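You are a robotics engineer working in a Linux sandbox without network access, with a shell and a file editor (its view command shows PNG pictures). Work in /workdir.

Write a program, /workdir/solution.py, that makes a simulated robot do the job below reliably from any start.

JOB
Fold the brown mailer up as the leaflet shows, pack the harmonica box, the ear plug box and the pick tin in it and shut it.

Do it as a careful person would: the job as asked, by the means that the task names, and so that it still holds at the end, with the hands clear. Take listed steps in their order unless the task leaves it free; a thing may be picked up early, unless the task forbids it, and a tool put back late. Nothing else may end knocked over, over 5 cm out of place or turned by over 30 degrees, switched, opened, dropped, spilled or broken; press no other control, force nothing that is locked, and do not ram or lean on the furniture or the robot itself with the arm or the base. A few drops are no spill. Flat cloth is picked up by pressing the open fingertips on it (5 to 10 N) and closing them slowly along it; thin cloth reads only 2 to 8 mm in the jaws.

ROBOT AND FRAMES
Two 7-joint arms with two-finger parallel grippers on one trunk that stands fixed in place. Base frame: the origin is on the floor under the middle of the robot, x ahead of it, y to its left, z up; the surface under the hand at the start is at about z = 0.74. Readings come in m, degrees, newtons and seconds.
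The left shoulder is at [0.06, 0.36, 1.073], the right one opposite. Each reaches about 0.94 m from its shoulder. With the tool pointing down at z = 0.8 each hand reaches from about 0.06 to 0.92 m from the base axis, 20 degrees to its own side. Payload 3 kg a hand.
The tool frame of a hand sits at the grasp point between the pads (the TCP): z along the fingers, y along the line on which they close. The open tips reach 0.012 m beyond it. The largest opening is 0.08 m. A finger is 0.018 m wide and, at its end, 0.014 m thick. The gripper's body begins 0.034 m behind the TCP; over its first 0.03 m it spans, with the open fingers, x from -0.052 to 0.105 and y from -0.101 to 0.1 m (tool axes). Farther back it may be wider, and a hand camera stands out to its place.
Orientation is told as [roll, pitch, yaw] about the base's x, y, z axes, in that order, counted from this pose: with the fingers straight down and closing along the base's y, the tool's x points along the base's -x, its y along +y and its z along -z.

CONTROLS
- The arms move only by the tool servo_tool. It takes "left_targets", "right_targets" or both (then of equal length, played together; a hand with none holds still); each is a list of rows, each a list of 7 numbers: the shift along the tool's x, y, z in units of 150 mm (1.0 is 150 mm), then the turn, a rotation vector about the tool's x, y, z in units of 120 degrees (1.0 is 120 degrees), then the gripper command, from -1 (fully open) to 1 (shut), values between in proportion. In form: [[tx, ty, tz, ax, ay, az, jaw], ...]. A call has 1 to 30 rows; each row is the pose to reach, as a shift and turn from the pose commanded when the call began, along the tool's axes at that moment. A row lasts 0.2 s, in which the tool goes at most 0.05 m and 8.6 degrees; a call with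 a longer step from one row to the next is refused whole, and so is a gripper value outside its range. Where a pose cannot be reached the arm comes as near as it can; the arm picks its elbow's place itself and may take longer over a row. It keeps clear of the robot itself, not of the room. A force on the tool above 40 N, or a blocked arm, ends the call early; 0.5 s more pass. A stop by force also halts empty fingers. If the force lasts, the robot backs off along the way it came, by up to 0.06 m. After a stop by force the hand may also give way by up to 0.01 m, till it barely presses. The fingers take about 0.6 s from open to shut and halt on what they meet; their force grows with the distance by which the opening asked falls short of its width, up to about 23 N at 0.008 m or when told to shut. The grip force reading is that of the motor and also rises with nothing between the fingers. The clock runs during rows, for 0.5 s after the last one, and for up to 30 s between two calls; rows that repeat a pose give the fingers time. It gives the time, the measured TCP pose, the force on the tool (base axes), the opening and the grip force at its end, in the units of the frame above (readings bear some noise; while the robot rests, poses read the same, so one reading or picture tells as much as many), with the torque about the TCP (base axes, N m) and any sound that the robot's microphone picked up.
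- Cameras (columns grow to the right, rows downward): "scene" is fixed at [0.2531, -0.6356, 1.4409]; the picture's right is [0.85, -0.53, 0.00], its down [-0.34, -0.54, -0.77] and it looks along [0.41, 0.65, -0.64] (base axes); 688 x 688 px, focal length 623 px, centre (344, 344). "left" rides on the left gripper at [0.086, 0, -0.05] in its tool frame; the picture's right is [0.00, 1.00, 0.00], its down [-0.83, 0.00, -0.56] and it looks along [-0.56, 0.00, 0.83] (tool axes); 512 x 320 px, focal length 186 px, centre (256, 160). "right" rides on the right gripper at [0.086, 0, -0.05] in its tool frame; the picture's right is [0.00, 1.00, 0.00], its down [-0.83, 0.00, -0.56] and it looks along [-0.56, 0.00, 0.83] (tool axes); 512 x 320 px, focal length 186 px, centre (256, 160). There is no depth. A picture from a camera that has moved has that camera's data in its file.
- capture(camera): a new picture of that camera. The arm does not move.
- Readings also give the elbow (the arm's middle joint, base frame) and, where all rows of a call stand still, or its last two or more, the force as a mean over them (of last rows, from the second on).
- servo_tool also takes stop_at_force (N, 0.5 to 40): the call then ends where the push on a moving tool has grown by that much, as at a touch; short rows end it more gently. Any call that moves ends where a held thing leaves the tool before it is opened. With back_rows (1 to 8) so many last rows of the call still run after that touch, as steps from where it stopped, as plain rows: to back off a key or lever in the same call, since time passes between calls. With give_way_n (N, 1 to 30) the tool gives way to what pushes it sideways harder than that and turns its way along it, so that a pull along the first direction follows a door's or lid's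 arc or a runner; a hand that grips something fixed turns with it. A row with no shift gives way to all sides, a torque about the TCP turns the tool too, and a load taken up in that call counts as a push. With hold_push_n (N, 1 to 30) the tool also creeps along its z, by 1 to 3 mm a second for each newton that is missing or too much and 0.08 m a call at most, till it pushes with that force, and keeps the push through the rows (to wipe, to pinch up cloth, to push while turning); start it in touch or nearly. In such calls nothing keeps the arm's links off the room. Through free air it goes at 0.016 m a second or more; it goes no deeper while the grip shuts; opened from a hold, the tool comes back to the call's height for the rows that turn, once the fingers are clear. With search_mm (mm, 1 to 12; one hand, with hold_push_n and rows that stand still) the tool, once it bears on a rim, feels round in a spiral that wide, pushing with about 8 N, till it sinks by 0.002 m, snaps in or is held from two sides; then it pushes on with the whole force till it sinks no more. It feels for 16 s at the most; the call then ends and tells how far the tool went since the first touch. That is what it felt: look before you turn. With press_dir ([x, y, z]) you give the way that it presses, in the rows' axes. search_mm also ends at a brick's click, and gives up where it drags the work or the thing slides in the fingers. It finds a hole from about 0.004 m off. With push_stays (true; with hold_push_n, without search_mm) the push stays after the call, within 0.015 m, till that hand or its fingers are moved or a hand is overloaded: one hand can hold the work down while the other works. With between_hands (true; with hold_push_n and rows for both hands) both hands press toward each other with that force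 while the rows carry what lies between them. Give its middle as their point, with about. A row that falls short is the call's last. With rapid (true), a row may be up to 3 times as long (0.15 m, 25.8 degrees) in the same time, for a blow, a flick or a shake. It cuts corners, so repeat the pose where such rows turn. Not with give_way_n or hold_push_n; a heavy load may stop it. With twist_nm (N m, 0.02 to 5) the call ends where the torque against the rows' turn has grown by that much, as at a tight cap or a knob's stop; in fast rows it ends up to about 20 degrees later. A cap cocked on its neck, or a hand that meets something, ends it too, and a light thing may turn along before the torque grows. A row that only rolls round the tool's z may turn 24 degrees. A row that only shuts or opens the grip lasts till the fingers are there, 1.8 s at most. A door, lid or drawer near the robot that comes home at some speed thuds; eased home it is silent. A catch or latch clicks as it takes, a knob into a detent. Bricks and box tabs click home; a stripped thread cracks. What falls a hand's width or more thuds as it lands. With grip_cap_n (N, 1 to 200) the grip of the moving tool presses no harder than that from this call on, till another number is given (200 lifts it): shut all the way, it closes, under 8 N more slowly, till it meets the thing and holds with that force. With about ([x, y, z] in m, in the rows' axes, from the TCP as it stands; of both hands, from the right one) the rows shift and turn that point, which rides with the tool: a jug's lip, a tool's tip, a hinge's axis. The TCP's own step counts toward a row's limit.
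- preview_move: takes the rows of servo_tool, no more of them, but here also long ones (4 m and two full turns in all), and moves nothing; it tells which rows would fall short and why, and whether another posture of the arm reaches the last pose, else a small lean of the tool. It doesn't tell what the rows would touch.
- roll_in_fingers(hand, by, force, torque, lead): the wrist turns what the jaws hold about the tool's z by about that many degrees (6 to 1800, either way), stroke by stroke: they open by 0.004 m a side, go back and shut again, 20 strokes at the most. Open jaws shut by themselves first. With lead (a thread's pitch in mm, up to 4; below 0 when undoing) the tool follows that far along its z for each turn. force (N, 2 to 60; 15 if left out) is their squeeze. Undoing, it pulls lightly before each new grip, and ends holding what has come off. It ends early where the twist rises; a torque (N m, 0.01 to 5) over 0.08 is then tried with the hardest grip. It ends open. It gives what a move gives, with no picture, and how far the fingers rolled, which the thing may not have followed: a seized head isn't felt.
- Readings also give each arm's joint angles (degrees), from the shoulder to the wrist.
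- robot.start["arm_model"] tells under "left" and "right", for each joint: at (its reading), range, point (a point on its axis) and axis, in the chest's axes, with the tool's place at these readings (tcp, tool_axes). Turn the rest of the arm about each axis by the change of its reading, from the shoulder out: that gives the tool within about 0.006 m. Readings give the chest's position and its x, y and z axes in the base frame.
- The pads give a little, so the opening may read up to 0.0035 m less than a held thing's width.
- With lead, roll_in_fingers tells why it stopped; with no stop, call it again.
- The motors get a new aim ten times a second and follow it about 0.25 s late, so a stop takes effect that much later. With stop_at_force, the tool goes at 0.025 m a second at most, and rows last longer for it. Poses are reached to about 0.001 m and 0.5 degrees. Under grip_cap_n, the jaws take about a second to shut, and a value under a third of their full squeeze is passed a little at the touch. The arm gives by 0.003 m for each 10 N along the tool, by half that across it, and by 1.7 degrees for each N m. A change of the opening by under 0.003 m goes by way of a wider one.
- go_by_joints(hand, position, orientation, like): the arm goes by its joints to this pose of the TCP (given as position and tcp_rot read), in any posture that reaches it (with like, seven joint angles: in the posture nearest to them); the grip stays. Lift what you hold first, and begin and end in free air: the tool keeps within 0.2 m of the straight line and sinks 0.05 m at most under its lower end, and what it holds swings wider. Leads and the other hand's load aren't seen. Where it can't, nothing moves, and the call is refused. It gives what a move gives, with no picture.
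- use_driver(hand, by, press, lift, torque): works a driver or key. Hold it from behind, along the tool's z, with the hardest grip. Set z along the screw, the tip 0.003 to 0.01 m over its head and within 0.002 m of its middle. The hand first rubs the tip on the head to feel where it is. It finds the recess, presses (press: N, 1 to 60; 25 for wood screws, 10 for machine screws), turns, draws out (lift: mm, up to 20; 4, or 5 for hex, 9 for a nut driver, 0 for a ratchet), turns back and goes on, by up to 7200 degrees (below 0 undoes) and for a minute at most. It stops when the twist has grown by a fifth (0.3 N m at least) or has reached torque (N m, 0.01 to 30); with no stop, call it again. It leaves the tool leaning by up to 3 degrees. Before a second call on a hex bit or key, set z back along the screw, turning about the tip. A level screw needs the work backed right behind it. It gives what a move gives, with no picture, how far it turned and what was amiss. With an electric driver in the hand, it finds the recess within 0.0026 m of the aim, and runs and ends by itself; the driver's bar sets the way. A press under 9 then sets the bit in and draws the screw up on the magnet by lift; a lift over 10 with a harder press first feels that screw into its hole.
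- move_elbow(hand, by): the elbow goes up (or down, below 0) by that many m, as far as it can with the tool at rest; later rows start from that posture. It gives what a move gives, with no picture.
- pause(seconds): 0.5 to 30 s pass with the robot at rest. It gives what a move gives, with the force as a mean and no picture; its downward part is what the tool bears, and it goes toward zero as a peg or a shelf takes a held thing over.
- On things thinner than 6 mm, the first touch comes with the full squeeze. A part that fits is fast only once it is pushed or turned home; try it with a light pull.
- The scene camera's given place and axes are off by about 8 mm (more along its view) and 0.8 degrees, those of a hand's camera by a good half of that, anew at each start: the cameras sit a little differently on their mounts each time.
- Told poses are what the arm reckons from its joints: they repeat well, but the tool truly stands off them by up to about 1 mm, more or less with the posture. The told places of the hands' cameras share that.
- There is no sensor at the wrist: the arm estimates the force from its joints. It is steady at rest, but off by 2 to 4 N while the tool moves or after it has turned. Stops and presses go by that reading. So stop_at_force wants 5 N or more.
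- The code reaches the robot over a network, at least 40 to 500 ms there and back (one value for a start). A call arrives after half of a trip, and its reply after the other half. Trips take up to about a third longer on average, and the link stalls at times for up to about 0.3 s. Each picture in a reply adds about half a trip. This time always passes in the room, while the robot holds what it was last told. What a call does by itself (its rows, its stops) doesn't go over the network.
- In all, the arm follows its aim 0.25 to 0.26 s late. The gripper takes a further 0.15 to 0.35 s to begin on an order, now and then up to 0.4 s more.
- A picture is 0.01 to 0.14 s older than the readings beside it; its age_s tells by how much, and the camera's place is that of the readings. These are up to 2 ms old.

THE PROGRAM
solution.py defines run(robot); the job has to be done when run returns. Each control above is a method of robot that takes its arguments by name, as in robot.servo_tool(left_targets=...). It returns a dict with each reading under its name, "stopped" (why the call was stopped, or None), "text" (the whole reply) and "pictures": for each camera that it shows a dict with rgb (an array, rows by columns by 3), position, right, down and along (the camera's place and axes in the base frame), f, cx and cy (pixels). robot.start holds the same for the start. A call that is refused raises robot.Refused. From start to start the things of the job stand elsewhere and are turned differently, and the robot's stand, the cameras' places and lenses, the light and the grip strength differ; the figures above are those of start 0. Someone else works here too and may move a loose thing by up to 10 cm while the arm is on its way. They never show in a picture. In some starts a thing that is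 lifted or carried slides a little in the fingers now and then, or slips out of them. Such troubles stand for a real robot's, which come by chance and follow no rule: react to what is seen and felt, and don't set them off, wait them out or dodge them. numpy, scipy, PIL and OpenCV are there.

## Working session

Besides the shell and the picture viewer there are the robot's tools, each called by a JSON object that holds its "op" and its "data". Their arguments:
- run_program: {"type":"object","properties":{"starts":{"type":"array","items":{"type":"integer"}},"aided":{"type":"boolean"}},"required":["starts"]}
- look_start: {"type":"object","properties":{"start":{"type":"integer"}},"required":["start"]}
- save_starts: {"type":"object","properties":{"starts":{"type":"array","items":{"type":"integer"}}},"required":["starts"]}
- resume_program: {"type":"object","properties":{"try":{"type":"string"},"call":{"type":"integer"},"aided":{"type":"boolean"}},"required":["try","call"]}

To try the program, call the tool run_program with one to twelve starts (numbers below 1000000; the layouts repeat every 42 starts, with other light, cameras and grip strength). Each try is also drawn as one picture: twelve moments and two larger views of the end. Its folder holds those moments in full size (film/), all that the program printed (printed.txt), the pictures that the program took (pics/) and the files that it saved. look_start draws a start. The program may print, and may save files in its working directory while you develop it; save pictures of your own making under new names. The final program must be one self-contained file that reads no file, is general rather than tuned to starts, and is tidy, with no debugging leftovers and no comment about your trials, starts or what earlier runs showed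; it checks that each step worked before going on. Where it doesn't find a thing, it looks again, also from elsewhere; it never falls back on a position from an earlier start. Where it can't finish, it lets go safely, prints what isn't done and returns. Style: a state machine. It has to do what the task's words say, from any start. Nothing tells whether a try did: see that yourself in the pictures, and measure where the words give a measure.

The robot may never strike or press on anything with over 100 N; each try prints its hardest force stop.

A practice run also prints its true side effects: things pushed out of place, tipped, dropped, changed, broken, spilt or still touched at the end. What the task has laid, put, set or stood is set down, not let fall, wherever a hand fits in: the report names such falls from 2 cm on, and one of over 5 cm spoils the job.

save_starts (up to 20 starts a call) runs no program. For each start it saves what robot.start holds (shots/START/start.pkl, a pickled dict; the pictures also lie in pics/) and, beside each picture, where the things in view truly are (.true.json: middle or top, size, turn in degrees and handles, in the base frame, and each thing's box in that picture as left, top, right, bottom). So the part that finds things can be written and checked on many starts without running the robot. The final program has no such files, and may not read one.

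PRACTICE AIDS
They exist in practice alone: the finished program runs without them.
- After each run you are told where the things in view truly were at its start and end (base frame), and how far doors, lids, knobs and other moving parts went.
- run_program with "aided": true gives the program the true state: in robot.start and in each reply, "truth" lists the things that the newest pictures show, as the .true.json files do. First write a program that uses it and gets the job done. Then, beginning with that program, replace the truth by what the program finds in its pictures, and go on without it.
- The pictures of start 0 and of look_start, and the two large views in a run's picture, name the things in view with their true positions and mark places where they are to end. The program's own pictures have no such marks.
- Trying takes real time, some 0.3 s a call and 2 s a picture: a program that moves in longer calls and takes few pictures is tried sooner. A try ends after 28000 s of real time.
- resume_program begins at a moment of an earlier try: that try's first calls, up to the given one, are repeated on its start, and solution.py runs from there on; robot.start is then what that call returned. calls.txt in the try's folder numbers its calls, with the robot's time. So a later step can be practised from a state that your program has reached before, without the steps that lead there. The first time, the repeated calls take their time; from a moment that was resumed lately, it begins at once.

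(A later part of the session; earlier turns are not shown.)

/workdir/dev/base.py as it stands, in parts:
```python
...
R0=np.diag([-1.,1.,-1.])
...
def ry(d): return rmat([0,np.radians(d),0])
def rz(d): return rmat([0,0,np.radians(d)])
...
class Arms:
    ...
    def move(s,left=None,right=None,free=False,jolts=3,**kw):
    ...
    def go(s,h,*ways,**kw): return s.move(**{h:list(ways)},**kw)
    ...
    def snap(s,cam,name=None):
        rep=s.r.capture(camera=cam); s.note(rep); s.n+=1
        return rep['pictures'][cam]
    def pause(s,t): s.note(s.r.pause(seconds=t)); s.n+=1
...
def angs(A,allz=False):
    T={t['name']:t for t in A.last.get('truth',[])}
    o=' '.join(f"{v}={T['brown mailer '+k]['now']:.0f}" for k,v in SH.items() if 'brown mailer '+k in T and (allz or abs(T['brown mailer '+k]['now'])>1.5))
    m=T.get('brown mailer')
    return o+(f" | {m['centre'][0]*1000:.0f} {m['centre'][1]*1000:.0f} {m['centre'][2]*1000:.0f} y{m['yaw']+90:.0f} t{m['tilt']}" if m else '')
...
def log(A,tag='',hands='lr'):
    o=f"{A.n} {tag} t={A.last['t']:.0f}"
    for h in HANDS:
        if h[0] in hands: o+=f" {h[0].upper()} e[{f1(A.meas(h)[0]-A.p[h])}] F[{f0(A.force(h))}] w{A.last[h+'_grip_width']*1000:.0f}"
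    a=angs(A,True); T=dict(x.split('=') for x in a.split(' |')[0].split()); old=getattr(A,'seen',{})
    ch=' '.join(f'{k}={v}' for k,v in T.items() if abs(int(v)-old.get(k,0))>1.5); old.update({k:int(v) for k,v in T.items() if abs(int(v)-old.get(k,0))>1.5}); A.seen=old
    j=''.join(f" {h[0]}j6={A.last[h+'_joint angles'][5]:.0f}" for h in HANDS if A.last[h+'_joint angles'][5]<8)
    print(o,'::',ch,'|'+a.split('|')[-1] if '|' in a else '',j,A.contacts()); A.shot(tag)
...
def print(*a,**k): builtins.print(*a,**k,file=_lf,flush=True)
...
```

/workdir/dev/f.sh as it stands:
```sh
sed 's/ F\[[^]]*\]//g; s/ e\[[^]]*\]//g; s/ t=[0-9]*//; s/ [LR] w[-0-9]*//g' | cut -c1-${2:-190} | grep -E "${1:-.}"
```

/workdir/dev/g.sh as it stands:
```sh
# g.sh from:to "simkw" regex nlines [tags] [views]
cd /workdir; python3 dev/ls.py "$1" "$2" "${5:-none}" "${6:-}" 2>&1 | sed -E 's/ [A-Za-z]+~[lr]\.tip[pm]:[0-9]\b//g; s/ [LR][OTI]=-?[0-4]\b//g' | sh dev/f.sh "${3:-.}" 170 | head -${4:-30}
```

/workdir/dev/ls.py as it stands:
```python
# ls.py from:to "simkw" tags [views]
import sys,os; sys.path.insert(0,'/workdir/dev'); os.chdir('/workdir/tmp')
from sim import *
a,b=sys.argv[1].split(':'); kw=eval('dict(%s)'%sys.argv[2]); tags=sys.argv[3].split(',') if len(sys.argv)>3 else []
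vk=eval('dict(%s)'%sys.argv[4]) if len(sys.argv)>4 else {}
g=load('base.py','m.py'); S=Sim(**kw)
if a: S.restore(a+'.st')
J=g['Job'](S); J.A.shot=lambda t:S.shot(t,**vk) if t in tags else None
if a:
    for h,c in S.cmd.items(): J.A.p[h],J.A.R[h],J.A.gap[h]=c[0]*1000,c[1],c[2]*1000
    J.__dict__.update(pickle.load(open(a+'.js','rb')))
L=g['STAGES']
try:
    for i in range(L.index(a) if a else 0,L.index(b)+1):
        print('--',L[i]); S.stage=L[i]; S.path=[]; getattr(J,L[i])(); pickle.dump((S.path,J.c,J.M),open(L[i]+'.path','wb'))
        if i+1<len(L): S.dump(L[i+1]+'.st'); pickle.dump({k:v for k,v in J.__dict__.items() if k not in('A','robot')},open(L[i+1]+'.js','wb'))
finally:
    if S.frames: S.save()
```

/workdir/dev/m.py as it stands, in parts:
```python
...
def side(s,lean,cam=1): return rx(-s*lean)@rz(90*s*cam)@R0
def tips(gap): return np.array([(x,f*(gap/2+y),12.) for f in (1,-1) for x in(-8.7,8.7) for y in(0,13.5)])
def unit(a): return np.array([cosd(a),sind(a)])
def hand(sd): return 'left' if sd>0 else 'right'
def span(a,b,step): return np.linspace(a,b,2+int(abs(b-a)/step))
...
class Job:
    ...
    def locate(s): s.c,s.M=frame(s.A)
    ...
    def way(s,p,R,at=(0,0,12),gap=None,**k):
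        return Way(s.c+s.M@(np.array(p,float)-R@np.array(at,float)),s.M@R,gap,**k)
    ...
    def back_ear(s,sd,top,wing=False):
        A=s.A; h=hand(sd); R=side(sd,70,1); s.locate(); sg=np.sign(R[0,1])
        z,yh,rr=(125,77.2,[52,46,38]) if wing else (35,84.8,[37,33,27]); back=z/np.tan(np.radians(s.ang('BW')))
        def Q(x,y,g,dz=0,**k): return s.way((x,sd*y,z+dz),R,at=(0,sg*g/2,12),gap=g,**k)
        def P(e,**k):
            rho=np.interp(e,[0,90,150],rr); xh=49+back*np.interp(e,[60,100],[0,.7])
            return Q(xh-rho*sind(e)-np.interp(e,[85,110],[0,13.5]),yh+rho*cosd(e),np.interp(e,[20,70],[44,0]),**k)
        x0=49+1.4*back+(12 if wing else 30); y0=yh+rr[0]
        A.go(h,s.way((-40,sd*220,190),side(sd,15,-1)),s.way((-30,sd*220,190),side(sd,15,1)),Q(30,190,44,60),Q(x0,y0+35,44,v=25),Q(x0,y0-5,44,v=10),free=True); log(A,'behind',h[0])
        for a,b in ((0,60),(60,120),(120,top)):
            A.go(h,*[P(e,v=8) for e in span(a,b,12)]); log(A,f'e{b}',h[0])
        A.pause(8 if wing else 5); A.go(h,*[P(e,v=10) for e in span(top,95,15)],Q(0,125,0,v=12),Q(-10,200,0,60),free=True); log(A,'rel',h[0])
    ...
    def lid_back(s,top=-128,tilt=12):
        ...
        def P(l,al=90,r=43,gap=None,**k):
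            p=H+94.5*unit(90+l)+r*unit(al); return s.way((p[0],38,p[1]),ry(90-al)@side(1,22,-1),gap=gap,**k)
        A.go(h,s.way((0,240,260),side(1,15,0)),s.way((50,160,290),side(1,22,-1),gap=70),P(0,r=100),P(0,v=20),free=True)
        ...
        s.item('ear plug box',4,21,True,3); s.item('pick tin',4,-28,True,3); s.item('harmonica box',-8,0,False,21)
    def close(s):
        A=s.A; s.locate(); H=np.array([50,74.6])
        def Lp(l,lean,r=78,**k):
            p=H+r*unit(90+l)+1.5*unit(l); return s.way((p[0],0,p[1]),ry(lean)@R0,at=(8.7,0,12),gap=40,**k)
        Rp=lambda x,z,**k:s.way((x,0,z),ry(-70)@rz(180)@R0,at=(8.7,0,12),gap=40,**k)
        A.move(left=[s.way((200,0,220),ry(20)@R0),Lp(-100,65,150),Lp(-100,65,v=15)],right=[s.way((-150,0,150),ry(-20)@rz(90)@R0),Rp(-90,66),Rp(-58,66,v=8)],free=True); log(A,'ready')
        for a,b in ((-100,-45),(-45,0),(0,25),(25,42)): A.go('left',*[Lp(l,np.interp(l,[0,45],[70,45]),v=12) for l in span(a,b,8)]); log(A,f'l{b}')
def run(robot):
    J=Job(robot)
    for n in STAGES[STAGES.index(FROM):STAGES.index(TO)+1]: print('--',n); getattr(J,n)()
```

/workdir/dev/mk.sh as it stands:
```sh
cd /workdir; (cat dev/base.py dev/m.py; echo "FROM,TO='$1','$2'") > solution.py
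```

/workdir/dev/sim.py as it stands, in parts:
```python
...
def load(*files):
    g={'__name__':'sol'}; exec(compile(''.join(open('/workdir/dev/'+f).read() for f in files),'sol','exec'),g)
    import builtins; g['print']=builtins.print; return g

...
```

```bash
cd /workdir; nproc; free -g; time sh dev/g.sh ears_r:wall_r "start=29" . 80
```

```text
2
               total        used        free      shared  buff/cache   available
Mem:               3           0           3           0           0           3
Swap:              0           0           0
-- ears_r
3 grip :: FW=62 BW=83 | 462 262 742 y5 t0  left~UNREACH:66
5 fw87 :: FW=87 BW=79 | 462 262 741 y5 t0 
7 ear60 :: BW=72 RFE=79 | 463 262 741 y6 t0  RFE~r.rootm:3 RW~r.body:0
8 ear100 :: BW=67 RFE=124 | 463 262 741 y5 t0  RW~r.body:0
9 ear120 :: RFE=145 | 463 261 741 y5 t0 
11 rel :: RFE=85 | 463 261 741 y5 t0  RW~r.body:0
13 behind :: BW=70 | 463 262 741 y5 t0  
14 e60 :: BW=90 RBE=64 | 463 262 741 y5 t0  LW~l.body:1 LID~l.body:0
15 e120 :: BW=76 RBE=121 | 463 263 741 y5 t0  
16 e155 :: BW=63 RBE=143 | 463 263 741 y5 t0 
18 rel :: BW=71 RBE=84 | 462 263 741 y5 t0 
-- ears_l
21 grip :: BW=74 | 462 263 741 y5 t0  
23 fw87 :: BW=76 | 462 263 741 y5 t0  
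25 ear60 :: BW=72 LFE=80 | 463 263 741 y5 t0  LFE~l.rootp:2 LW~l.body:0
26 ear100 :: BW=68 LFE=124 | 462 263 741 y5 t0  LW~l.body:0
27 ear120 :: LFE=145 | 462 263 741 y5 t0  LW~l.body:0
29 rel :: BW=72 LFE=85 | 462 263 741 y5 t0  LW~l.body:0
RESYNC left 0.2 5.7 1.4 0 8 4 LW~l.cam:10
31 behind :: BW=76 LW=2 | 464 260 741 y3 t0  
32 e60 :: BW=68 LID=22 LBE=73 LW=60 | 464 260 741 y3 t0  LW~l.cam:11
33 e120 :: LID=5 LBE=124 LW=28 | 463 262 741 y5 t0  LW~l.cam:3
34 e155 :: BW=54 LBE=145 | 463 262 741 y5 t0 
RESYNC left 0.0 -6.8 0.3 0 0 0
36 rel :: BW=75 LBE=85 | 462 262 741 y5 t0  
-- nudge
38 pushed :: BW=88 TF=2 | 462 262 741 y5 t0  TF~l.rootp:0 RW~r.body:1
39 rel :: BW=83 | 462 262 741 y5 t0  TF~l.rootp:0
-- wall_l
42 raised :: FW=80 BW=77 TF=0 RO=10 | 462 255 769 y6 t14  
43 under :: FW=78 LBE=83 RO=8 | 462 251 762 y6 t12  LI~l.rootm:2
44 lowered :: FW=87 BW=79 LO=9 LT=10 LI=11 | 462 260 741 y5 t0  LI~l.rootm:3
45 upright :: BW=64 LFE=89 LBE=87 LO=86 LW=82 | 462 262 742 y5 t0  LI~l.rootm:19
46 fw90 :: FW=90 | 462 262 741 y5 t0 
47 rolled :: LBE=90 LO=90 LT=108 LI=12 LW=51 | 462 262 741 y5 t0  LFE~LO:3 LFE~LT:5
48 down :: BW=66 LI=54 | 463 262 741 y5 t0  LFE~LO:3 LFE~LT:7 NEAR-body/blk:-15
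49 wedge :: BW=73 LT=95 LI=86 LW=49 | 462 265 747 y5 t3  LFE~LT:5 LI~base:10 LFE~LI:9 LBE~LI:7 LBE~LT:2 NEAR-body/blk:-20
50 loose :: | 462 264 743 y5 t1  LI~base:9 LFE~LI:8 LBE~LI:6
52 pinch ::  | 462 262 741 y5 t0  LI~base:7 LFE~LO:3 LFE~LI:5 LBE~LI:4
53 z26 ::  | 462 262 741 y5 t0  LI~base:7 LFE~LI:5 LBE~LT:3 LBE~LI:4
54 z23 :: LI=84 | 462 262 741 y5 t0  LI~base:8 LFE~LI:6 LBE~LT:2 LBE~LI:5
55 z21 ::  | 462 262 741 y5 t0  LI~base:8 LFE~LI:7 LBE~LI:6 LT~l.body:12
NOTE 56 ['heard: click']
56 z19.5 ::  | 462 262 741 y5 t0  LI~base:8 LFE~LI:5 LBE~LI:4 LT~l.body:16
57 locked ::  | 462 263 741 y5 t0  LI~base:11 LFE~LI:7 LBE~LI:6 LT~l.body:16
-- wall_r
59 fw87 :: FW=87 LI=86 | 462 263 741 y5 t0  LI~base:5 LFE~LI:5 LBE~LI:5 LT~l.body:11 NEAR-body/blk:-21
62 grip :: BW=71 LW=40 | 461 263 741 y5 t0  LW~l.body:0
64 fw87 ::  | 462 263 741 y5 t0  
67 raised :: RBE=82 | 461 270 761 y5 t12  LI~base:2 LW~l.body:1
68 under :: FW=85 LT=93 | 461 274 755 y5 t8  LI~base:2 LW~l.body:1 LFE~LT:6 RI~r.rootp:2
69 lowered :: FW=87 RO=8 RT=11 RI=11 | 462 265 741 y5 t0  LW~l.body:0 LFE~LT:4 RI~r.rootp:3
70 upright :: RFE=89 RBE=88 RO=86 RT=5 RI=5 | 462 262 741 y5 t0  RI~r.rootp:13
71 fw90 :: FW=90 BW=67 | 462 262 741 y5 t0 
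72 rolled :: RO=90 RT=107 RI=13 | 462 262 741 y5 t0  RFE~RO:2 LW~l.body:0 RFE~RT:6
73 down :: RBE=90 RI=56 | 462 262 741 y5 t0  RFE~RO:4 RFE~RT:5 RBE~RT:2 LW~l.body:0 NEAR-blk/body:-18
74 wedge :: RT=96 RI=85 | 462 259 747 y5 t3  RFE~RT:3 RFE~RO:2 LW~l.body:0 RI~base:12 RFE~RI:10 RBE~RI:7 NEAR-blk/body:-22
75 loose :: RT=94 | 462 260 743 y5 t1  RI~base:12 RFE~RI:10 RBE~RI:8
77 pinch ::  | 462 262 741 y5 t0  RI~base:11 LW~l.body:0 RFE~RI:4 RBE~RI:4
78 z26 :: RT=96 | 462 263 741 y5 t0  RI~base:13 RFE~RI:5 RBE~RI:4
NOTE 79 ['heard: click']
79 z23 ::  | 462 263 741 y5 t0  RI~base:21 RFE~RI:11 RBE~RI:8
80 locked ::  | 462 262 741 y5 t0  RI~base:20 RFE~RI:11 RBE~RI:8
real	0m26.978s
user	0m27.039s
sys	0m0.074s
```

View /workdir/start0/pics/000_scene.png

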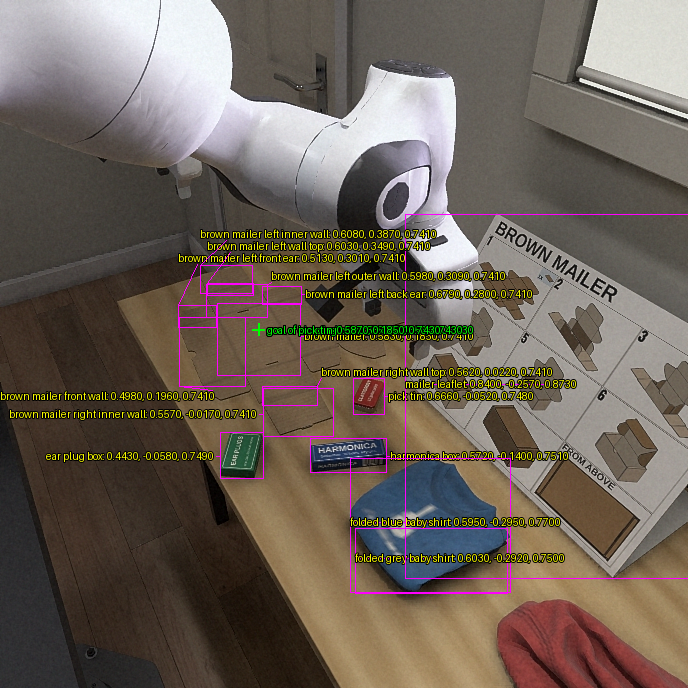

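```bash
cd /workdir; ls runs | tail -8; ls runs/053*; cat runs/053*/log.txt | cut -c1-150 | tail -75; python3 - <<'E'
import json,glob
for f in glob.glob('shots/29/pics/*scene*.true.json'):
    d=json.load(open(f)); print(d.keys())
    for t in d['things']: print(str(t)[:330])
E
```

```text
047_start29
048_start29
049_start29
050_start29
051_start10
051_start29
052_start29
053_start29
calls.txt
film
film.png
log.txt
pics
printed.txt
rec.pkl
solution.py
32 b90 t=110 L e[-0.4 -0.1 -0.7] F[-2 -1 -1] w0 R e[1.9 0.6 9.0] F[1 2 20] w56 :: BW=84 LID=7 RO=1 RT=2 RI=2 | 469 253 752 y-2 t4  
33 b142 t=113 L e[-0.3 -0.5 -0.1] F[-2 -1 1] w0 R e[1.8 0.6 9.0] F[0 3 21] w56 :: FW=83 RT=-1 | 469 254 742 y-2 t0  
35 rel t=128 L e[0.1 -0.9 -0.3] F[-2 -1 -1] w0 R e[1.8 0.6 9.0] F[1 3 21] w56 :: BW=77 | 469 254 742 y-2 t0  
-- ears_l
38 grip t=134 R e[0.6 -0.1 0.1] F[-1 1 0] w3 :: LID=1 RI=0 | 468 253 742 y-2 t0  
39 fw87 t=135 R e[0.4 0.0 4.8] F[-2 1 12] w3 :: FW=87 BW=75 | 468 253 742 y-2 t0  
41 ear60 t=145 L e[-0.1 0.6 -0.3] F[1 3 2] w0 :: LFE=75 | 473 250 742 y-5 t0  
42 ear100 t=146 L e[-0.3 0.9 0.6] F[1 3 1] w0 :: BW=72 LFE=130 | 471 251 742 y-3 t0  
43 ear120 t=148 L e[0.3 0.3 0.5] F[4 3 2] w0 :: LFE=149 | 470 252 742 y-2 t0  
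45 rel t=158 L e[-0.5 0.2 -0.6] F[2 2 -1] w0 :: BW=69 LFE=87 | 469 253 742 y-2 t0  
47 behind t=167 L e[-0.3 0.6 -0.5] F[-3 -0 -1] w44 ::  | 469 253 742 y-2 t0  
48 e30 t=170 L e[0.1 0.7 0.3] F[-1 1 -1] w35 :: LBE=32 | 468 253 742 y-1 t0  
49 e60 t=172 L e[-0.1 0.3 0.2] F[-3 2 -2] w10 :: BW=90 LBE=67 | 470 252 742 y-3 t0  
50 e90 t=173 L e[-0.3 0.7 0.3] F[-4 1 -1] w0 :: BW=77 LBE=95 | 471 251 742 y-3 t0  
51 e120 t=175 L e[-0.1 0.5 0.4] F[-4 1 -1] w0 :: LBE=124 | 470 252 741 y-3 t0  
52 e150 t=176 L e[0.1 0.2 0.5] F[-4 2 0] w0 :: BW=67 LBE=144 | 470 252 741 y-3 t0  
54 rel t=186 L e[-0.4 0.7 0.1] F[-3 -1 -1] w0 :: LBE=84 | 470 252 741 y-2 t0  
-- ears_r
57 grip t=196 L e[0.3 -0.4 0.3] F[3 -0 2] w3 ::  | 469 253 742 y-2 t0  
59 fw87 t=201 L e[0.2 -0.7 5.3] F[0 -4 18] w3 ::  | 469 253 742 y-2 t0  
61 ear60 t=205 R e[-0.3 -0.2 0.1] F[-1 1 0] w0 :: RFE=78 | 471 254 742 y-1 t0  
62 ear100 t=207 R e[0.5 -0.2 0.3] F[-1 -0 -0] w0 :: RFE=126 | 471 254 742 y-1 t0  
63 ear120 t=208 R e[0.5 0.1 0.3] F[1 -0 -1] w0 :: RFE=147 | 470 254 742 y-2 t0  
65 rel t=218 R e[0.4 -0.4 -0.2] F[0 2 -1] w0 :: RFE=86 | 470 254 742 y-2 t0  
67 behind t=227 R e[0.6 -0.1 -0.4] F[3 -4 -2] w44 ::  | 470 254 742 y-2 t0  
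68 e30 t=230 R e[-0.1 -0.2 0.6] F[2 -6 -2] w35 :: BW=91 RBE=33 | 469 254 742 y-2 t0  
69 e60 t=232 R e[-0.2 -1.3 -0.0] F[-1 -7 -1] w11 :: RBE=64 | 471 255 742 y-1 t0  
70 e90 t=234 R e[-0.1 -0.1 -0.3] F[1 -5 0] w0 :: BW=79 RBE=92 | 473 257 741 y0 t0  
71 e120 t=235 R e[-0.5 -0.3 -0.2] F[1 -5 -2] w0 :: RBE=122 | 472 256 742 y-1 t0  
72 e150 t=236 R e[-0.1 -0.3 0.4] F[-0 -3 0] w0 :: BW=66 RBE=139 | 472 256 741 y-1 t0  
74 rel t=246 R e[-0.6 0.0 -0.3] F[2 -3 -2] w0 :: RBE=82 | 472 256 742 y-1 t0  
-- wall_r
77 raised t=254 L e[0.6 -0.0 -0.1] F[3 0 1] w3 R e[0.1 0.2 -0.2] F[1 1 -2] w0 :: FW=85 LO=9 | 472 262 777 y-1 t16  
78 under t=256 L e[0.5 1.2 0.0] F[1 2 0] w3 R e[0.8 -1.3 -0.1] F[1 -5 -0] w0 :: RO=-5 RT=-4 RI=-4 | 472 264 776 y-1 t15  
79 lowered t=258 L e[0.5 0.4 5.2] F[2 1 20] w3 R e[0.0 -0.5 0.2] F[1 -2 -1] w0 :: FW=87 LO=0 RO=14 RT=11 RI=11 | 472 257 742 y-1 t0  
80 upright t=263 R e[0.1 -0.6 -0.1] F[-0 -2 -1] w34 :: RFE=88 RBE=86 RO=84 RT=8 RI=6 | 472 257 742 y-1 t0  
81 fw90 t=264 L e[0.4 0.6 5.2] F[-0 0 20] w3 :: FW=90 | 472 257 742 y-1 t0  
82 rolled t=269 R e[-0.0 1.3 1.8] F[-1 1 4] w34 :: RFE=90 RBE=89 RO=90 RT=99 RI=20 | 472 257 741 y-1 t0  
83 down t=272 R e[0.7 0.9 0.9] F[2 3 2] w21 :: RI=62 | 472 258 742 y-1 t0  
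NOTE 84 ['stopped in row 12 (right hand): the held thing left the tool; the commanded pose is now the measured one']
85 wedge t=279 R e[0.3 -0.0 -1.4] F[1 1 -5] w9 :: RT=70 RI=111 | 472 256 744 y-1 t1  
86 loose t=281 R e[0.2 0.1 0.0] F[0 -0 -1] w13 :: RI=109 | 472 257 742 y-1 t1  
-- lock_r
RESYNC left 0.2 1.3 4.6 2 1 0 
87 fwfree t=284 L e[0.0 0.0 0.0] F[2 1 0] w50 R e[0.3 0.2 -0.2] F[1 -0 -1] w13 ::  | 472 258 741 y-1 t0  
91 pushed80 t=296 L e[-0.2 -0.3 0.0] F[-1 0 -1] w0 R e[0.4 -0.6 -0.1] F[-0 -1 -2] w13 :: BW=76 LID=3 | 466 260 745 y1 t2  
92 pushed90 t=298 L e[0.1 0.8 -0.3] F[-1 -2 0] w0 R e[0.4 -0.3 0.9] F[0 -2 0] w13 :: FW=86 LID=7 | 456 262 749 y8 t4  
93 pushed97 t=300 L e[0.2 0.8 -0.2] F[0 -0 -1] w0 R e[0.1 -0.2 1.1] F[-0 -0 0] w14 :: LID=12 TF=2 | 450 262 750 y11 t5  
95 pinch t=304 R e[2.3 0.6 8.5] F[0 -0 16] w10 :: LID=22 TF=4 RT=72 | 460 260 744 y4 t1  
96 z26 t=305 R e[2.3 0.9 13.5] F[-3 -3 25] w10 ::  | 460 260 743 y4 t1  
97 z23 t=306 R e[2.3 0.9 16.2] F[-2 -2 30] w10 :: RI=107 | 461 260 743 y4 t1  
98 z21 t=307 R e[2.6 1.0 16.1] F[-2 -2 30] w10 :: RT=74 | 461 260 743 y4 t1  
99 z19.5 t=308 R e[2.7 1.0 16.0] F[-2 -3 30] w10 :: RI=105 | 461 260 743 y4 t1  
100 locked t=309 R e[2.5 0.6 6.4] F[3 2 12] w10 :: LID=24 RT=76 | 461 260 743 y3 t1  
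101 rel t=312 L e[0.0 0.0 -0.3] F[-2 -2 -0] w0 R e[2.0 -0.1 6.3] F[2 1 9] w9 :: LID=10 | 467 258 742 y-1 t0  
-- wall_l
105 grip t=323 R e[0.8 -0.2 -0.1] F[-1 4 1] w3 :: RI=103 | 468 258 742 y-1 t0  
106 fw87 t=324 R e[0.1 -0.7 4.8] F[-0 1 12] w3 ::  | 468 258 742 y-1 t0  
109 raised t=332 L e[0.2 -0.2 0.1] F[-0 -0 -0] w0 R e[0.1 -0.4 0.1] F[-0 2 -1] w3 :: RT=78 | 468 254 766 y0 t16  
110 under t=334 L e[0.6 1.5 0.1] F[1 4 2] w0 R e[0.1 -1.9 -0.6] F[-1 -2 -0] w3 :: LO=-2 LT=-2 LI=-2 | 468 252 765 y0 t15  
111 lowered t=336 L e[0.3 0.0 0.1] F[1 1 1] w0 R e[0.9 -0.5 4.9] F[-1 -2 10] w3 :: LO=17 LT=10 LI=9 | 469 258 741 y0 t0  
112 upright t=340 L e[-0.0 0.4 -0.0] F[0 1 1] w34 :: LFE=89 LO=85 LT=7 LI=5 | 469 258 741 y0 t0  
113 fw90 t=341 R e[0.7 -0.3 4.7] F[-1 2 10] w3 :: FW=90 RI=101 | 469 258 742 y0 t0  
114 rolled t=346 L e[0.4 -0.3 1.7] F[0 0 6] w35 :: LBE=90 LO=90 LT=86 LI=42 | 469 258 741 y-1 t0  
NOTE 115 ['stopped in row 16 (left hand): the held thing left the tool; the commanded pose is now the measured one']
116 down t=352 L e[0.3 -0.1 -0.6] F[1 -0 0] w22 :: LT=84 LI=79 | 469 258 742 y0 t0  
NOTE 117 ['stopped in row 12 (left hand): the held thing left the tool; the commanded pose is now the measured one']
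118 wedge t=359 L e[0.0 0.7 -0.7] F[3 -1 -5] w9 :: LT=69 LI=111 | 469 261 747 y0 t2  
119 loose t=361 L e[0.4 0.7 0.3] F[-0 1 -0] w13 :: LI=109 | 469 260 744 y0 t2  
121 pinch t=363 L e[0.5 -0.3 1.7] F[2 -0 4] w9 ::  | 469 258 742 y0 t0  
122 z26 t=365 L e[0.5 -0.2 6.2] F[-5 -0 17] w9 :: LT=71 | 469 258 742 y0 t0  
123 z23 t=366 L e[0.6 -0.3 9.0] F[-8 1 25] w9 ::  | 469 258 742 y0 t0  
NOTE 124 ['heard: click']
124 z21 t=367 L e[0.5 -0.4 10.0] F[-6 -0 28] w9 :: LT=80 LI=100 | 469 258 742 y0 t0  
125 locked t=368 L e[0.7 -0.4 2.1] F[0 -1 6] w9 ::  | 469 258 742 y0 t0  
dict_keys(['time_s', 'things'])
{'name': 'brown mailer', 'centre': [0.538, 0.136, 0.741], 'size': [0.176, 0.098, 0.003], 'yaw': -87.0, 'tilt': 0, 'foot_top_z': [0.74, 0.743], 'box': [146, 269, 280, 355]}
{'name': 'harmonica box', 'centre': [0.624, -0.142, 0.751], 'size': [0.106, 0.032, 0.022], 'yaw': 9.0, 'tilt': 0, 'foot_top_z': [0.74, 0.762], 'box': [361, 339, 426, 403]}
{'name': 'brown mailer inside', 'top': [0.542, 0.136, 0.743], 'size': [0.132, 0.071], 'yaw': -87.0}
{'name': 'ear plug box', 'centre': [0.431, -0.061, 0.749], 'size': [0.068, 0.048, 0.018], 'yaw': 89.0, 'tilt': 0, 'foot_top_z': [0.74, 0.758], 'box': [211, 385, 275, 441]}
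{'name': 'pick tin', 'centre': [0.636, -0.048, 0.748], 'size': [0.061, 0.037, 0.017], 'yaw': -119.0, 'tilt': 0, 'foot_top_z': [0.74, 0.757], 'box': [333, 315, 368, 354]}
{'name': 'brown mailer left outer wall', 'centre': [0.531, 0.261, 0.741], 'moves': 'turns', 'axis': [1.0, 0.06, 0.0], 'pivot': [0.533, 0.224, 0.741], 'now': -0.0, 'shut_open': [90.0, 0.0], 'box': [114, 250, 197, 300]}
{'name': 'brown mailer left wall top', 'centre': [0.529, 0.301, 0.741], 'moves': 'turns', 'axis': [1.0, 0.06, 0.0], 'pivot': [0.529, 0.297, 0.741], 'now': 0.0, 'shut_open': [90.0, 0.0], 'box': [114, 250, 164, 278]}
{'name': 'brown mailer left back ear', 'centre': [0.616, 0.247, 0.741], 'handles': [[0.611, 0.262, 0.741]], 'moves': 'turns', 'axis': [1.0, 0.06, 0.0], 'pivot': [0.619, 0.226, 0.741], 'now': 0.0, 'shut_open': [90.0, 0.0], 'box': [183, 243, 232, 270]}
{'name': 'brown mailer left inner wall', 'centre': [0.527, 0.339, 0.741], 'handles': [[0.525, 0.368, 0.741]], 'moves': 'turns', 'axis': [1.0, 0.06, 0.0], 'pivot': [0.529, 0.304, 0.741], 'now': 0.0, 'shut_open': [90.0, 0.0], 'box': [104, 238, 162, 277]}
{'name': 'folded blue baby shirt', 'centre': [0.545, -0.295, 0.77], 'size': [0.163, 0.178, 0.02], 'yaw': -89.0, 'tilt': 0, 'foot_top_z': [0.76, 0.78], 'box': [360, 394, 530, 523]}
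{'name': 'brown mailer left front ear', 'centre': [0.448, 0.238, 0.741], 'handles': [[0.451, 0.253, 0.741]], 'moves': 'turns', 'axis': [1.0, 0.06, 0.0], 'pivot': [0.447, 0.216, 0.741], 'now': -0.0, 'shut_open': [90.0, 0.0], 'box': [98, 289, 146, 323]}
{'name': 'brown mailer back wall', 'centre': [0.624, 0.141, 0.741], 'moves': 'turns', 'axis': [0.06, -1.0, 0.0], 'pivot': [0.587, 0.139, 0.741], 'now': -0.0, 'shut_open': [90.0, 0.0], 'box': [199, 249, 314, 319]}
{'name': 'brown mailer left lid wing', 'centre': [0.7, 0.249, 0.741], 'handles': [[0.707, 0.279, 0.741]], 'moves': 'turns', 'axis': [1.0, 0.06, 0.0], 'pivot': [0.701, 0.222, 0.741], 'now': 0.0, 'shut_open': [90.0, 0.0], 'box': [229, 219, 277, 251]}
{'name': 'folded grey baby shirt', 'centre': [0.553, -0.292, 0.75], 'size': [0.163, 0.178, 0.02], 'yaw': -91.0, 'tilt': 0, 'foot_top_z': [0.738, 0.762], 'box': [359, 459, 527, 528]}
{'name': 'brown mailer front wall', 'centre': [0.453, 0.131, 0.741], 'moves': 'turns', 'axis': [-0.06, 1.0, 0.0], 'pivot': [0.489, 0.133, 0.741], 'now': -0.0, 'shut_open': [90.0, 0.0], 'box': [107, 300, 227, 381]}
{'name': 'brown mailer lid', 'centre': [0.707, 0.145, 0.741], 'moves': 'turns', 'axis': [0.06, -1.0, 0.0], 'pivot': [0.66, 0.143, 0.741], 'now': -0.0, 'shut_open': [90.0, 0.0], 'box': [238, 226, 353, 293]}
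```

```bash
cd /workdir; python3 - <<'E'
import re
s=open('dev/m.py').read()
s=s.replace("A=s.A; h=hand(sd); R=side(sd,70,1); s.locate(); sg=np.sign(R[0,1])","A=s.A; h=hand(sd); R=side(sd,75,1); s.locate(); sg=np.sign(R[0,1])")
s=s.replace("else (35,84.8,[37,33,27])","else (43,84.8,[37,33,27])")
s=s.replace("np.interp(e,[20,70],[44,0])","np.interp(e,[0,65],[64,0])")
s=s.replace("Q(30,190,44,60),Q(x0,y0+35,44,v=25),Q(x0,y0-5,44,v=10)","Q(30,190,64,60),Q(x0,y0+35,64,v=25),Q(x0,y0-5,64,v=10)")
s=s.replace("x0=49+1.4*back+(12 if wing else 30)","x0=49+1.2*back+(12 if wing else 30)")
open('dev/m.py','w').write(s)
E
sh dev/g.sh ears_r:wall_r "start=29" 'ear120|rel|behind|e155|pushed|upright|wedge|locked|click|RESY|--' 80
```

```text
-- ears_r
9 ear120 :: RFE=145 | 463 261 741 y5 t0 
11 rel :: RFE=85 | 463 261 741 y5 t0  RW~r.body:0
13 behind :: BW=70 | 463 262 741 y5 t0  
16 e155 :: BW=60 RBE=138 | 463 264 741 y6 t0 
18 rel :: BW=72 RBE=81 | 462 263 741 y5 t0 
-- ears_l
27 ear120 :: LFE=145 | 462 263 741 y5 t0  LW~l.body:0
29 rel :: BW=72 LFE=85 | 462 263 741 y5 t0  LW~l.body:0
31 behind :: BW=75 | 462 263 741 y5 t0  
34 e155 :: BW=66 LBE=140 | 463 261 741 y5 t0 
36 rel :: BW=73 LBE=82 | 462 262 741 y5 t0 
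-- nudge
38 pushed :: BW=90 TF=3 | 462 262 741 y5 t0  TF~l.rootp:1 RW~r.body:1
39 rel :: BW=83 TF=1 | 462 262 741 y5 t0  TF~l.rootp:1 RW~r.body:1
-- wall_l
45 upright :: LFE=89 LBE=88 LO=85 LT=5 LI=5 | 462 262 741 y5 t0  LI~l.rootm:10
49 wedge :: BW=79 LT=78 LI=104 | 462 264 745 y5 t2  LFE~LO:3 LBE~LT:10 LBE~LI:6 LFE~LI:27 NEAR-body/blk:-20
NOTE 56 ['heard: click']
57 locked ::  | 464 263 741 y5 t0  LFE~LI:5 LBE~LT:35 LBE~LI:5 LT~l.body:18
-- wall_r
70 upright :: RFE=89 RBE=88 RO=86 RT=5 RI=5 | 462 262 741 y5 t0  LBE~LT:4 RI~r.rootp:14
74 wedge :: RT=83 RI=98 | 462 261 744 y5 t2  RBE~RT:7 RFE~RI:5 RBE~RI:3 FW~RT:2 NEAR-blk/body:-22
NOTE 81 ['heard: click']
82 locked ::  | 462 262 741 y5 t0  RI~base:2 RFE~RI:5 RBE~RO:2 RBE~RT:12 RBE~RI:5 RT~r.body:8
```

```bash
cd /workdir; ls runs/053*/pics | head; head -20 runs/053*/calls.txt | cut -c1-200; cat runs/053*/printed.txt | head -20; sh dev/g.sh wing_r:close "start=29" . 80
```

```text
000_left.json
000_left.png
000_right.json
000_right.png
000_scene.json
000_scene.png
004_left.json
004_left.png
1 3.4 s go_by_joints
2 5.2 s servo_tool
3 5.2 s capture
4 11.5 s servo_tool
5 14.1 s servo_tool
6 17.5 s servo_tool
7 20.9 s servo_tool
8 24.7 s servo_tool
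9 26.7 s servo_tool
10 31.5 s servo_tool
11 35.9 s servo_tool
12 42.5 s pause
13 46.3 s servo_tool
14 48.1 s servo_tool
15 50.7 s servo_tool
16 52.5 s servo_tool
17 54.7 s servo_tool
18 57.9 s servo_tool
19 61.3 s servo_tool
20 63.7 s servo_tool
-- wing_r
1 fw87 :: FW=87 BW=83 LFE=89 LBE=89 RFE=89 RBE=89 LO=90 LT=83 LI=96 RO=90 RT=89 RI=90 | 463 260 741 y5 t0  
3 behind ::  | 462 259 741 y5 t0  
4 e60 :: BW=91 LID=3 RW=48 | 463 263 742 y6 t1  LW~l.body:2 LID~l.body:2
5 e120 :: BW=83 LID=-2 RW=115 | 464 263 741 y6 t0  LID~l.body:3 LW~l.body:1 RFE~RT:3
6 e165 :: LID=-5 RW=149 | 464 261 741 y5 t0  RBE~RT:3
8 rel :: LID=-1 RW=89 | 463 260 741 y5 t0  RBE~RT:3
-- wing_l
11 grip :: RT=87 | 463 259 741 y5 t0  RBE~RT:3 NEAR-blk/blk:-21
13 fw87 ::  | 463 259 741 y5 t0  RBE~RT:3 LI~l.rootp:3
15 behind ::  | 464 259 741 y5 t0  RBE~RT:3
16 e60 :: BW=91 RI=92 LW=53 | 465 257 741 y4 t0  RBE~RT:3 LID~r.body:2
17 e120 :: BW=83 LW=115 | 464 257 741 y4 t0  LID~r.body:1
18 e165 :: LID=-5 LW=149 | 464 257 741 y4 t0  RBE~RT:3
20 rel :: LID=-0 LW=89 RW=87 | 464 258 741 y5 t0  RBE~RT:3
-- lid_back
23 flap :: BW=87 TF=2 | 464 258 741 y5 t0  RBE~RT:4
24 l-45 :: BW=83 LID=-35 TF=43 | 464 259 741 y5 t0  RFE~RI:3 LFE~LI:2 RBE~RT:6 LBE~LT:4
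25 l-90 :: BW=85 LID=-84 TF=89 | 463 259 741 y5 t0  RBE~RT:5
26 l-128 :: LID=-122 TF=127 | 463 259 741 y5 t0  
28 tilt :: LID=-120 TF=137 LT=81 LI=98 LW=87 | 461 256 741 y5 t0  lj6=4 l.wrist~r.l7:21 left~J6LOW:6 NEAR-wrist/l7:-1 RBE~RT:3
30 rel :: LID=-72 TF=77 | 463 259 741 y5 t0  l.wrist~r.l7:8 NEAR-wrist/l7:-6
-- turn
31 carried :: FW=85 BW=83 TF=75 RW=85 | 510 200 743 y85 t2  RFE~RI:2 RBE~RT:2
-- pack
35 picked ::  | 510 199 741 y85 t0  
36 in ::  | 510 199 741 y85 t0  
37 put ::  | 510 199 741 y85 t0  
ear plug box 4 21 12
39 picked ::  | 510 199 741 y85 t0  leaflet~r.body:11
40 in ::  | 510 199 741 y85 t0  
41 put ::  | 510 199 741 y85 t0  
pick tin 5 -28 11
43 picked ::  | 510 199 741 y85 t0  
44 in ::  | 510 199 741 y85 t0  
45 put :: LID=-70 | 510 199 741 y85 t0  base~ear:2
harmonica box -9 0 32
-- close
48 ready :: LID=-67 TF=90 | 509 196 741 y85 t0  TF~l.cam:0
49 l-45 :: BW=85 LID=-38 TF=81 | 509 196 741 y85 t0  TF~l.cam:0
50 l0 :: BW=91 LID=-5 | 509 196 741 y85 t0 
51 l25 :: LID=20 TF=79 | 509 196 742 y85 t0 
52 l42 :: LID=37 LW=89 RW=89 | 509 196 742 y85 t0 
```

```bash
cd /workdir; sh dev/g.sh wing_l:close "start=29" 'zzz' 80 e165,tilt,put,ready,l0,l42 "views=((90,5),(200,35)),span=.55"
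```

```text
(no output)
```

View /workdir/v/a.png

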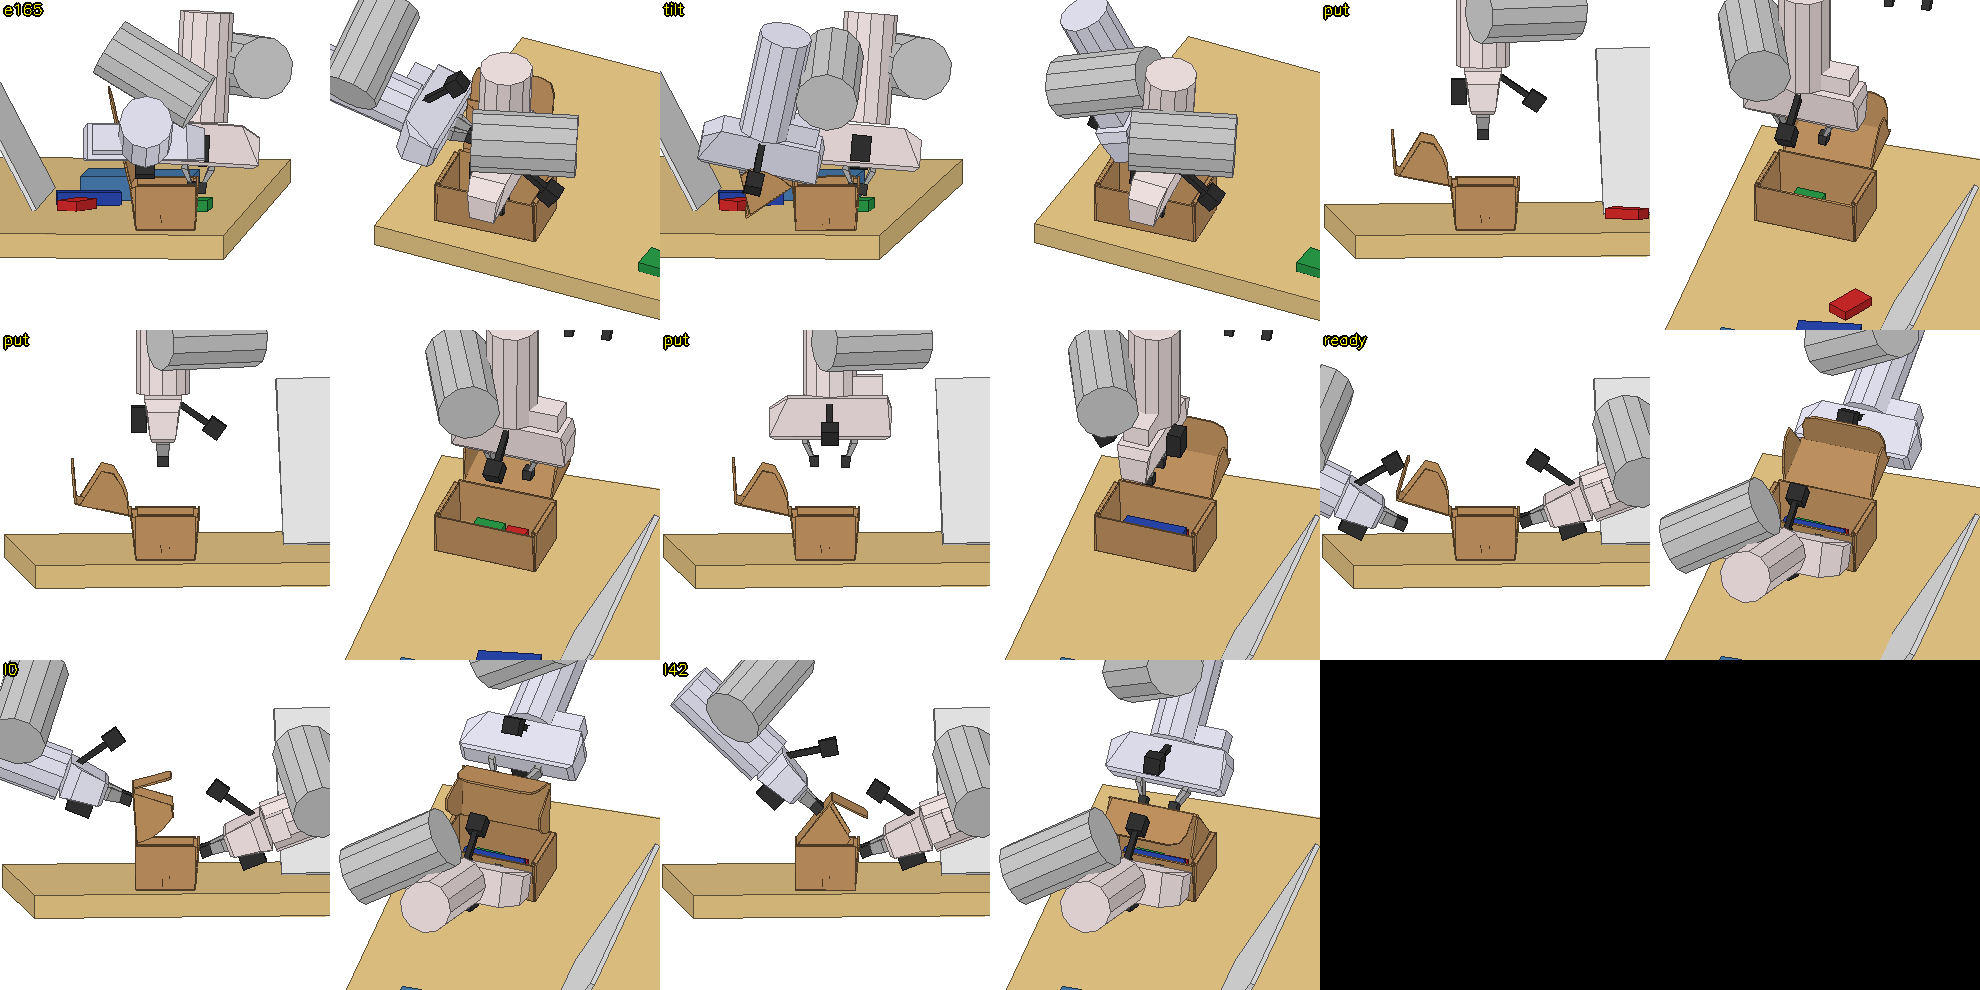

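```bash
cd /workdir; python3 - <<'E'
s=open('dev/m.py').read()
a=s.index("    def close(s):"); b=s.index("def run(robot):")
s=s[:a]+'''    def touch(s,p,n,R,gap,**k):
        n=np.array(n,float); d=((tips(gap)-[0,0,12])@R.T@n).min()
        return s.way(np.array(p)-d*n,R,gap=gap,**k)
    def close(s):
        A=s.A; s.locate(); H=np.array([50,74.6]); xz=lambda v,y=0:np.array([v[0],y,v[1]])
        Lp=lambda l,lean=65,r=76,n=0,**k:s.touch(xz(H+r*unit(90+l)+(1.5+n)*unit(l),15),xz(unit(l)),ry(lean)@R0,60,**k)
        Rr=ry(-70)@rz(180)@R0
        Rp=lambda x,z,**k:s.touch((x,-15,z),(-1,0,0),Rr,60,**k)
        Fp=lambda l,ps,r=38,n=0,**k:s.touch(xz(H+94.5*unit(90+l)+r*unit(270-ps)+(1.5+n)*unit(180-ps),-15),xz(unit(180-ps)),Rr,60,**k)
        A.move(left=[s.way((200,0,220),ry(20)@R0),Lp(-108,65,150),Lp(-108,65,v=15)],right=[s.way((-150,0,150),ry(-20)@rz(90)@R0),Rp(-90,60),Rp(-58,60,v=8)],free=True); log(A,'ready')
        for a,b in ((-100,-45),(-45,0),(0,22),(22,38)): A.go('left',*[Lp(l,v=12) for l in span(a,b,8)]); log(A,f'l{b}')
        A.go('right',Rp(-100,70),Rp(-100,150),Fp(38,85,v=20),*[Fp(38,p,v=8) for p in span(75,5,12)]); log(A,'tucked')
        ls=span(38,61,3); A.move(left=[Lp(l) for l in ls],right=[Fp(l,5,np.interp(l,[45,61],[38,26])) for l in ls]); log(A,'entered')
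        A.go('right',Rp(-70,100,v=10),Rp(-130,130),free=True); log(A,'left')
        A.go('left',*[Lp(l,np.interp(l,[61,75],[65,20]),v=4) for l in span(61,86,4)]); log(A,'l86')
        for n in (0,-3,-6): A.go('left',Lp(90,20,n=n,v=1.5)); log(A,f'n{n}','l')
        A.pause(6); A.go('left',Lp(90,20,n=10,v=3),Lp(90,20,r=20,n=100),free=True); log(A,'done'); A.pause(3); A.snap('left'); log(A,'end'); print(angs(A,True))
'''+s[b:]
s=s.replace("p=H+94.5*unit(90+l)+r*unit(al); return s.way((p[0],38,p[1]),ry(90-al)@side(1,22,-1),gap=gap,**k)","p=H+94.5*unit(90+l)+r*unit(al); return s.way((p[0],38,p[1]),ry(90-al)@side(1,22,-1),gap=gap,**k)")
open('dev/m.py','w').write(s)
E
sh dev/g.sh close:close "start=29" . 80 ready,l0,l38,tucked,entered,left,l86,n-6,done "views=((90,5),(200,35)),span=.45"
```

```text
-- close
3 ready :: FW=86 BW=85 LID=-63 TF=99 LFE=89 LBE=89 RFE=89 RBE=89 LO=90 LT=81 LI=98 RO=90 RT=87 RI=92 LW=85 RW=85 | 509 195 741 y85 t0  l.blk~table:7 TF~l.cam:1
4 l-45 :: LID=-41 TF=80 | 509 196 741 y85 t0  TF~l.cam:1
5 l0 :: BW=91 LID=-5 | 509 196 741 y85 t0 
6 l22 :: LID=17 | 509 196 742 y85 t0 
7 l38 :: LID=32 TF=78 LW=88 RW=88 | 509 196 742 y85 t0 
8 tucked :: FW=83 LID=34 TF=139 | 509 196 741 y85 t0 
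9 entered :: LID=56 TF=122 | 509 196 741 y85 t0 
10 left :: TF=103 | 509 196 741 y85 t0 
11 l86 :: LID=84 TF=93 RW=90 | 509 195 741 y85 t0 
12 n0 :: LID=89 TF=90 LW=90 | 509 195 741 y85 t0 
13 n-3 :: LID=91 TF=88 | 509 195 741 y85 t0 
14 n-6 :: LID=93 | 509 195 741 y85 t0  TF~base:3
16 done :: LID=86 TF=92 | 509 194 741 y85 t0  TF~base:3
18 end ::  | 509 193 741 y85 t0  
FW=83 BW=91 LID=86 TF=92 LFE=89 LBE=89 RFE=89 RBE=89 LO=90 LT=81 LI=98 RO=90 RT=87 RI=92 LW=90 RW=90 | 509 193 741 y85 t0
```

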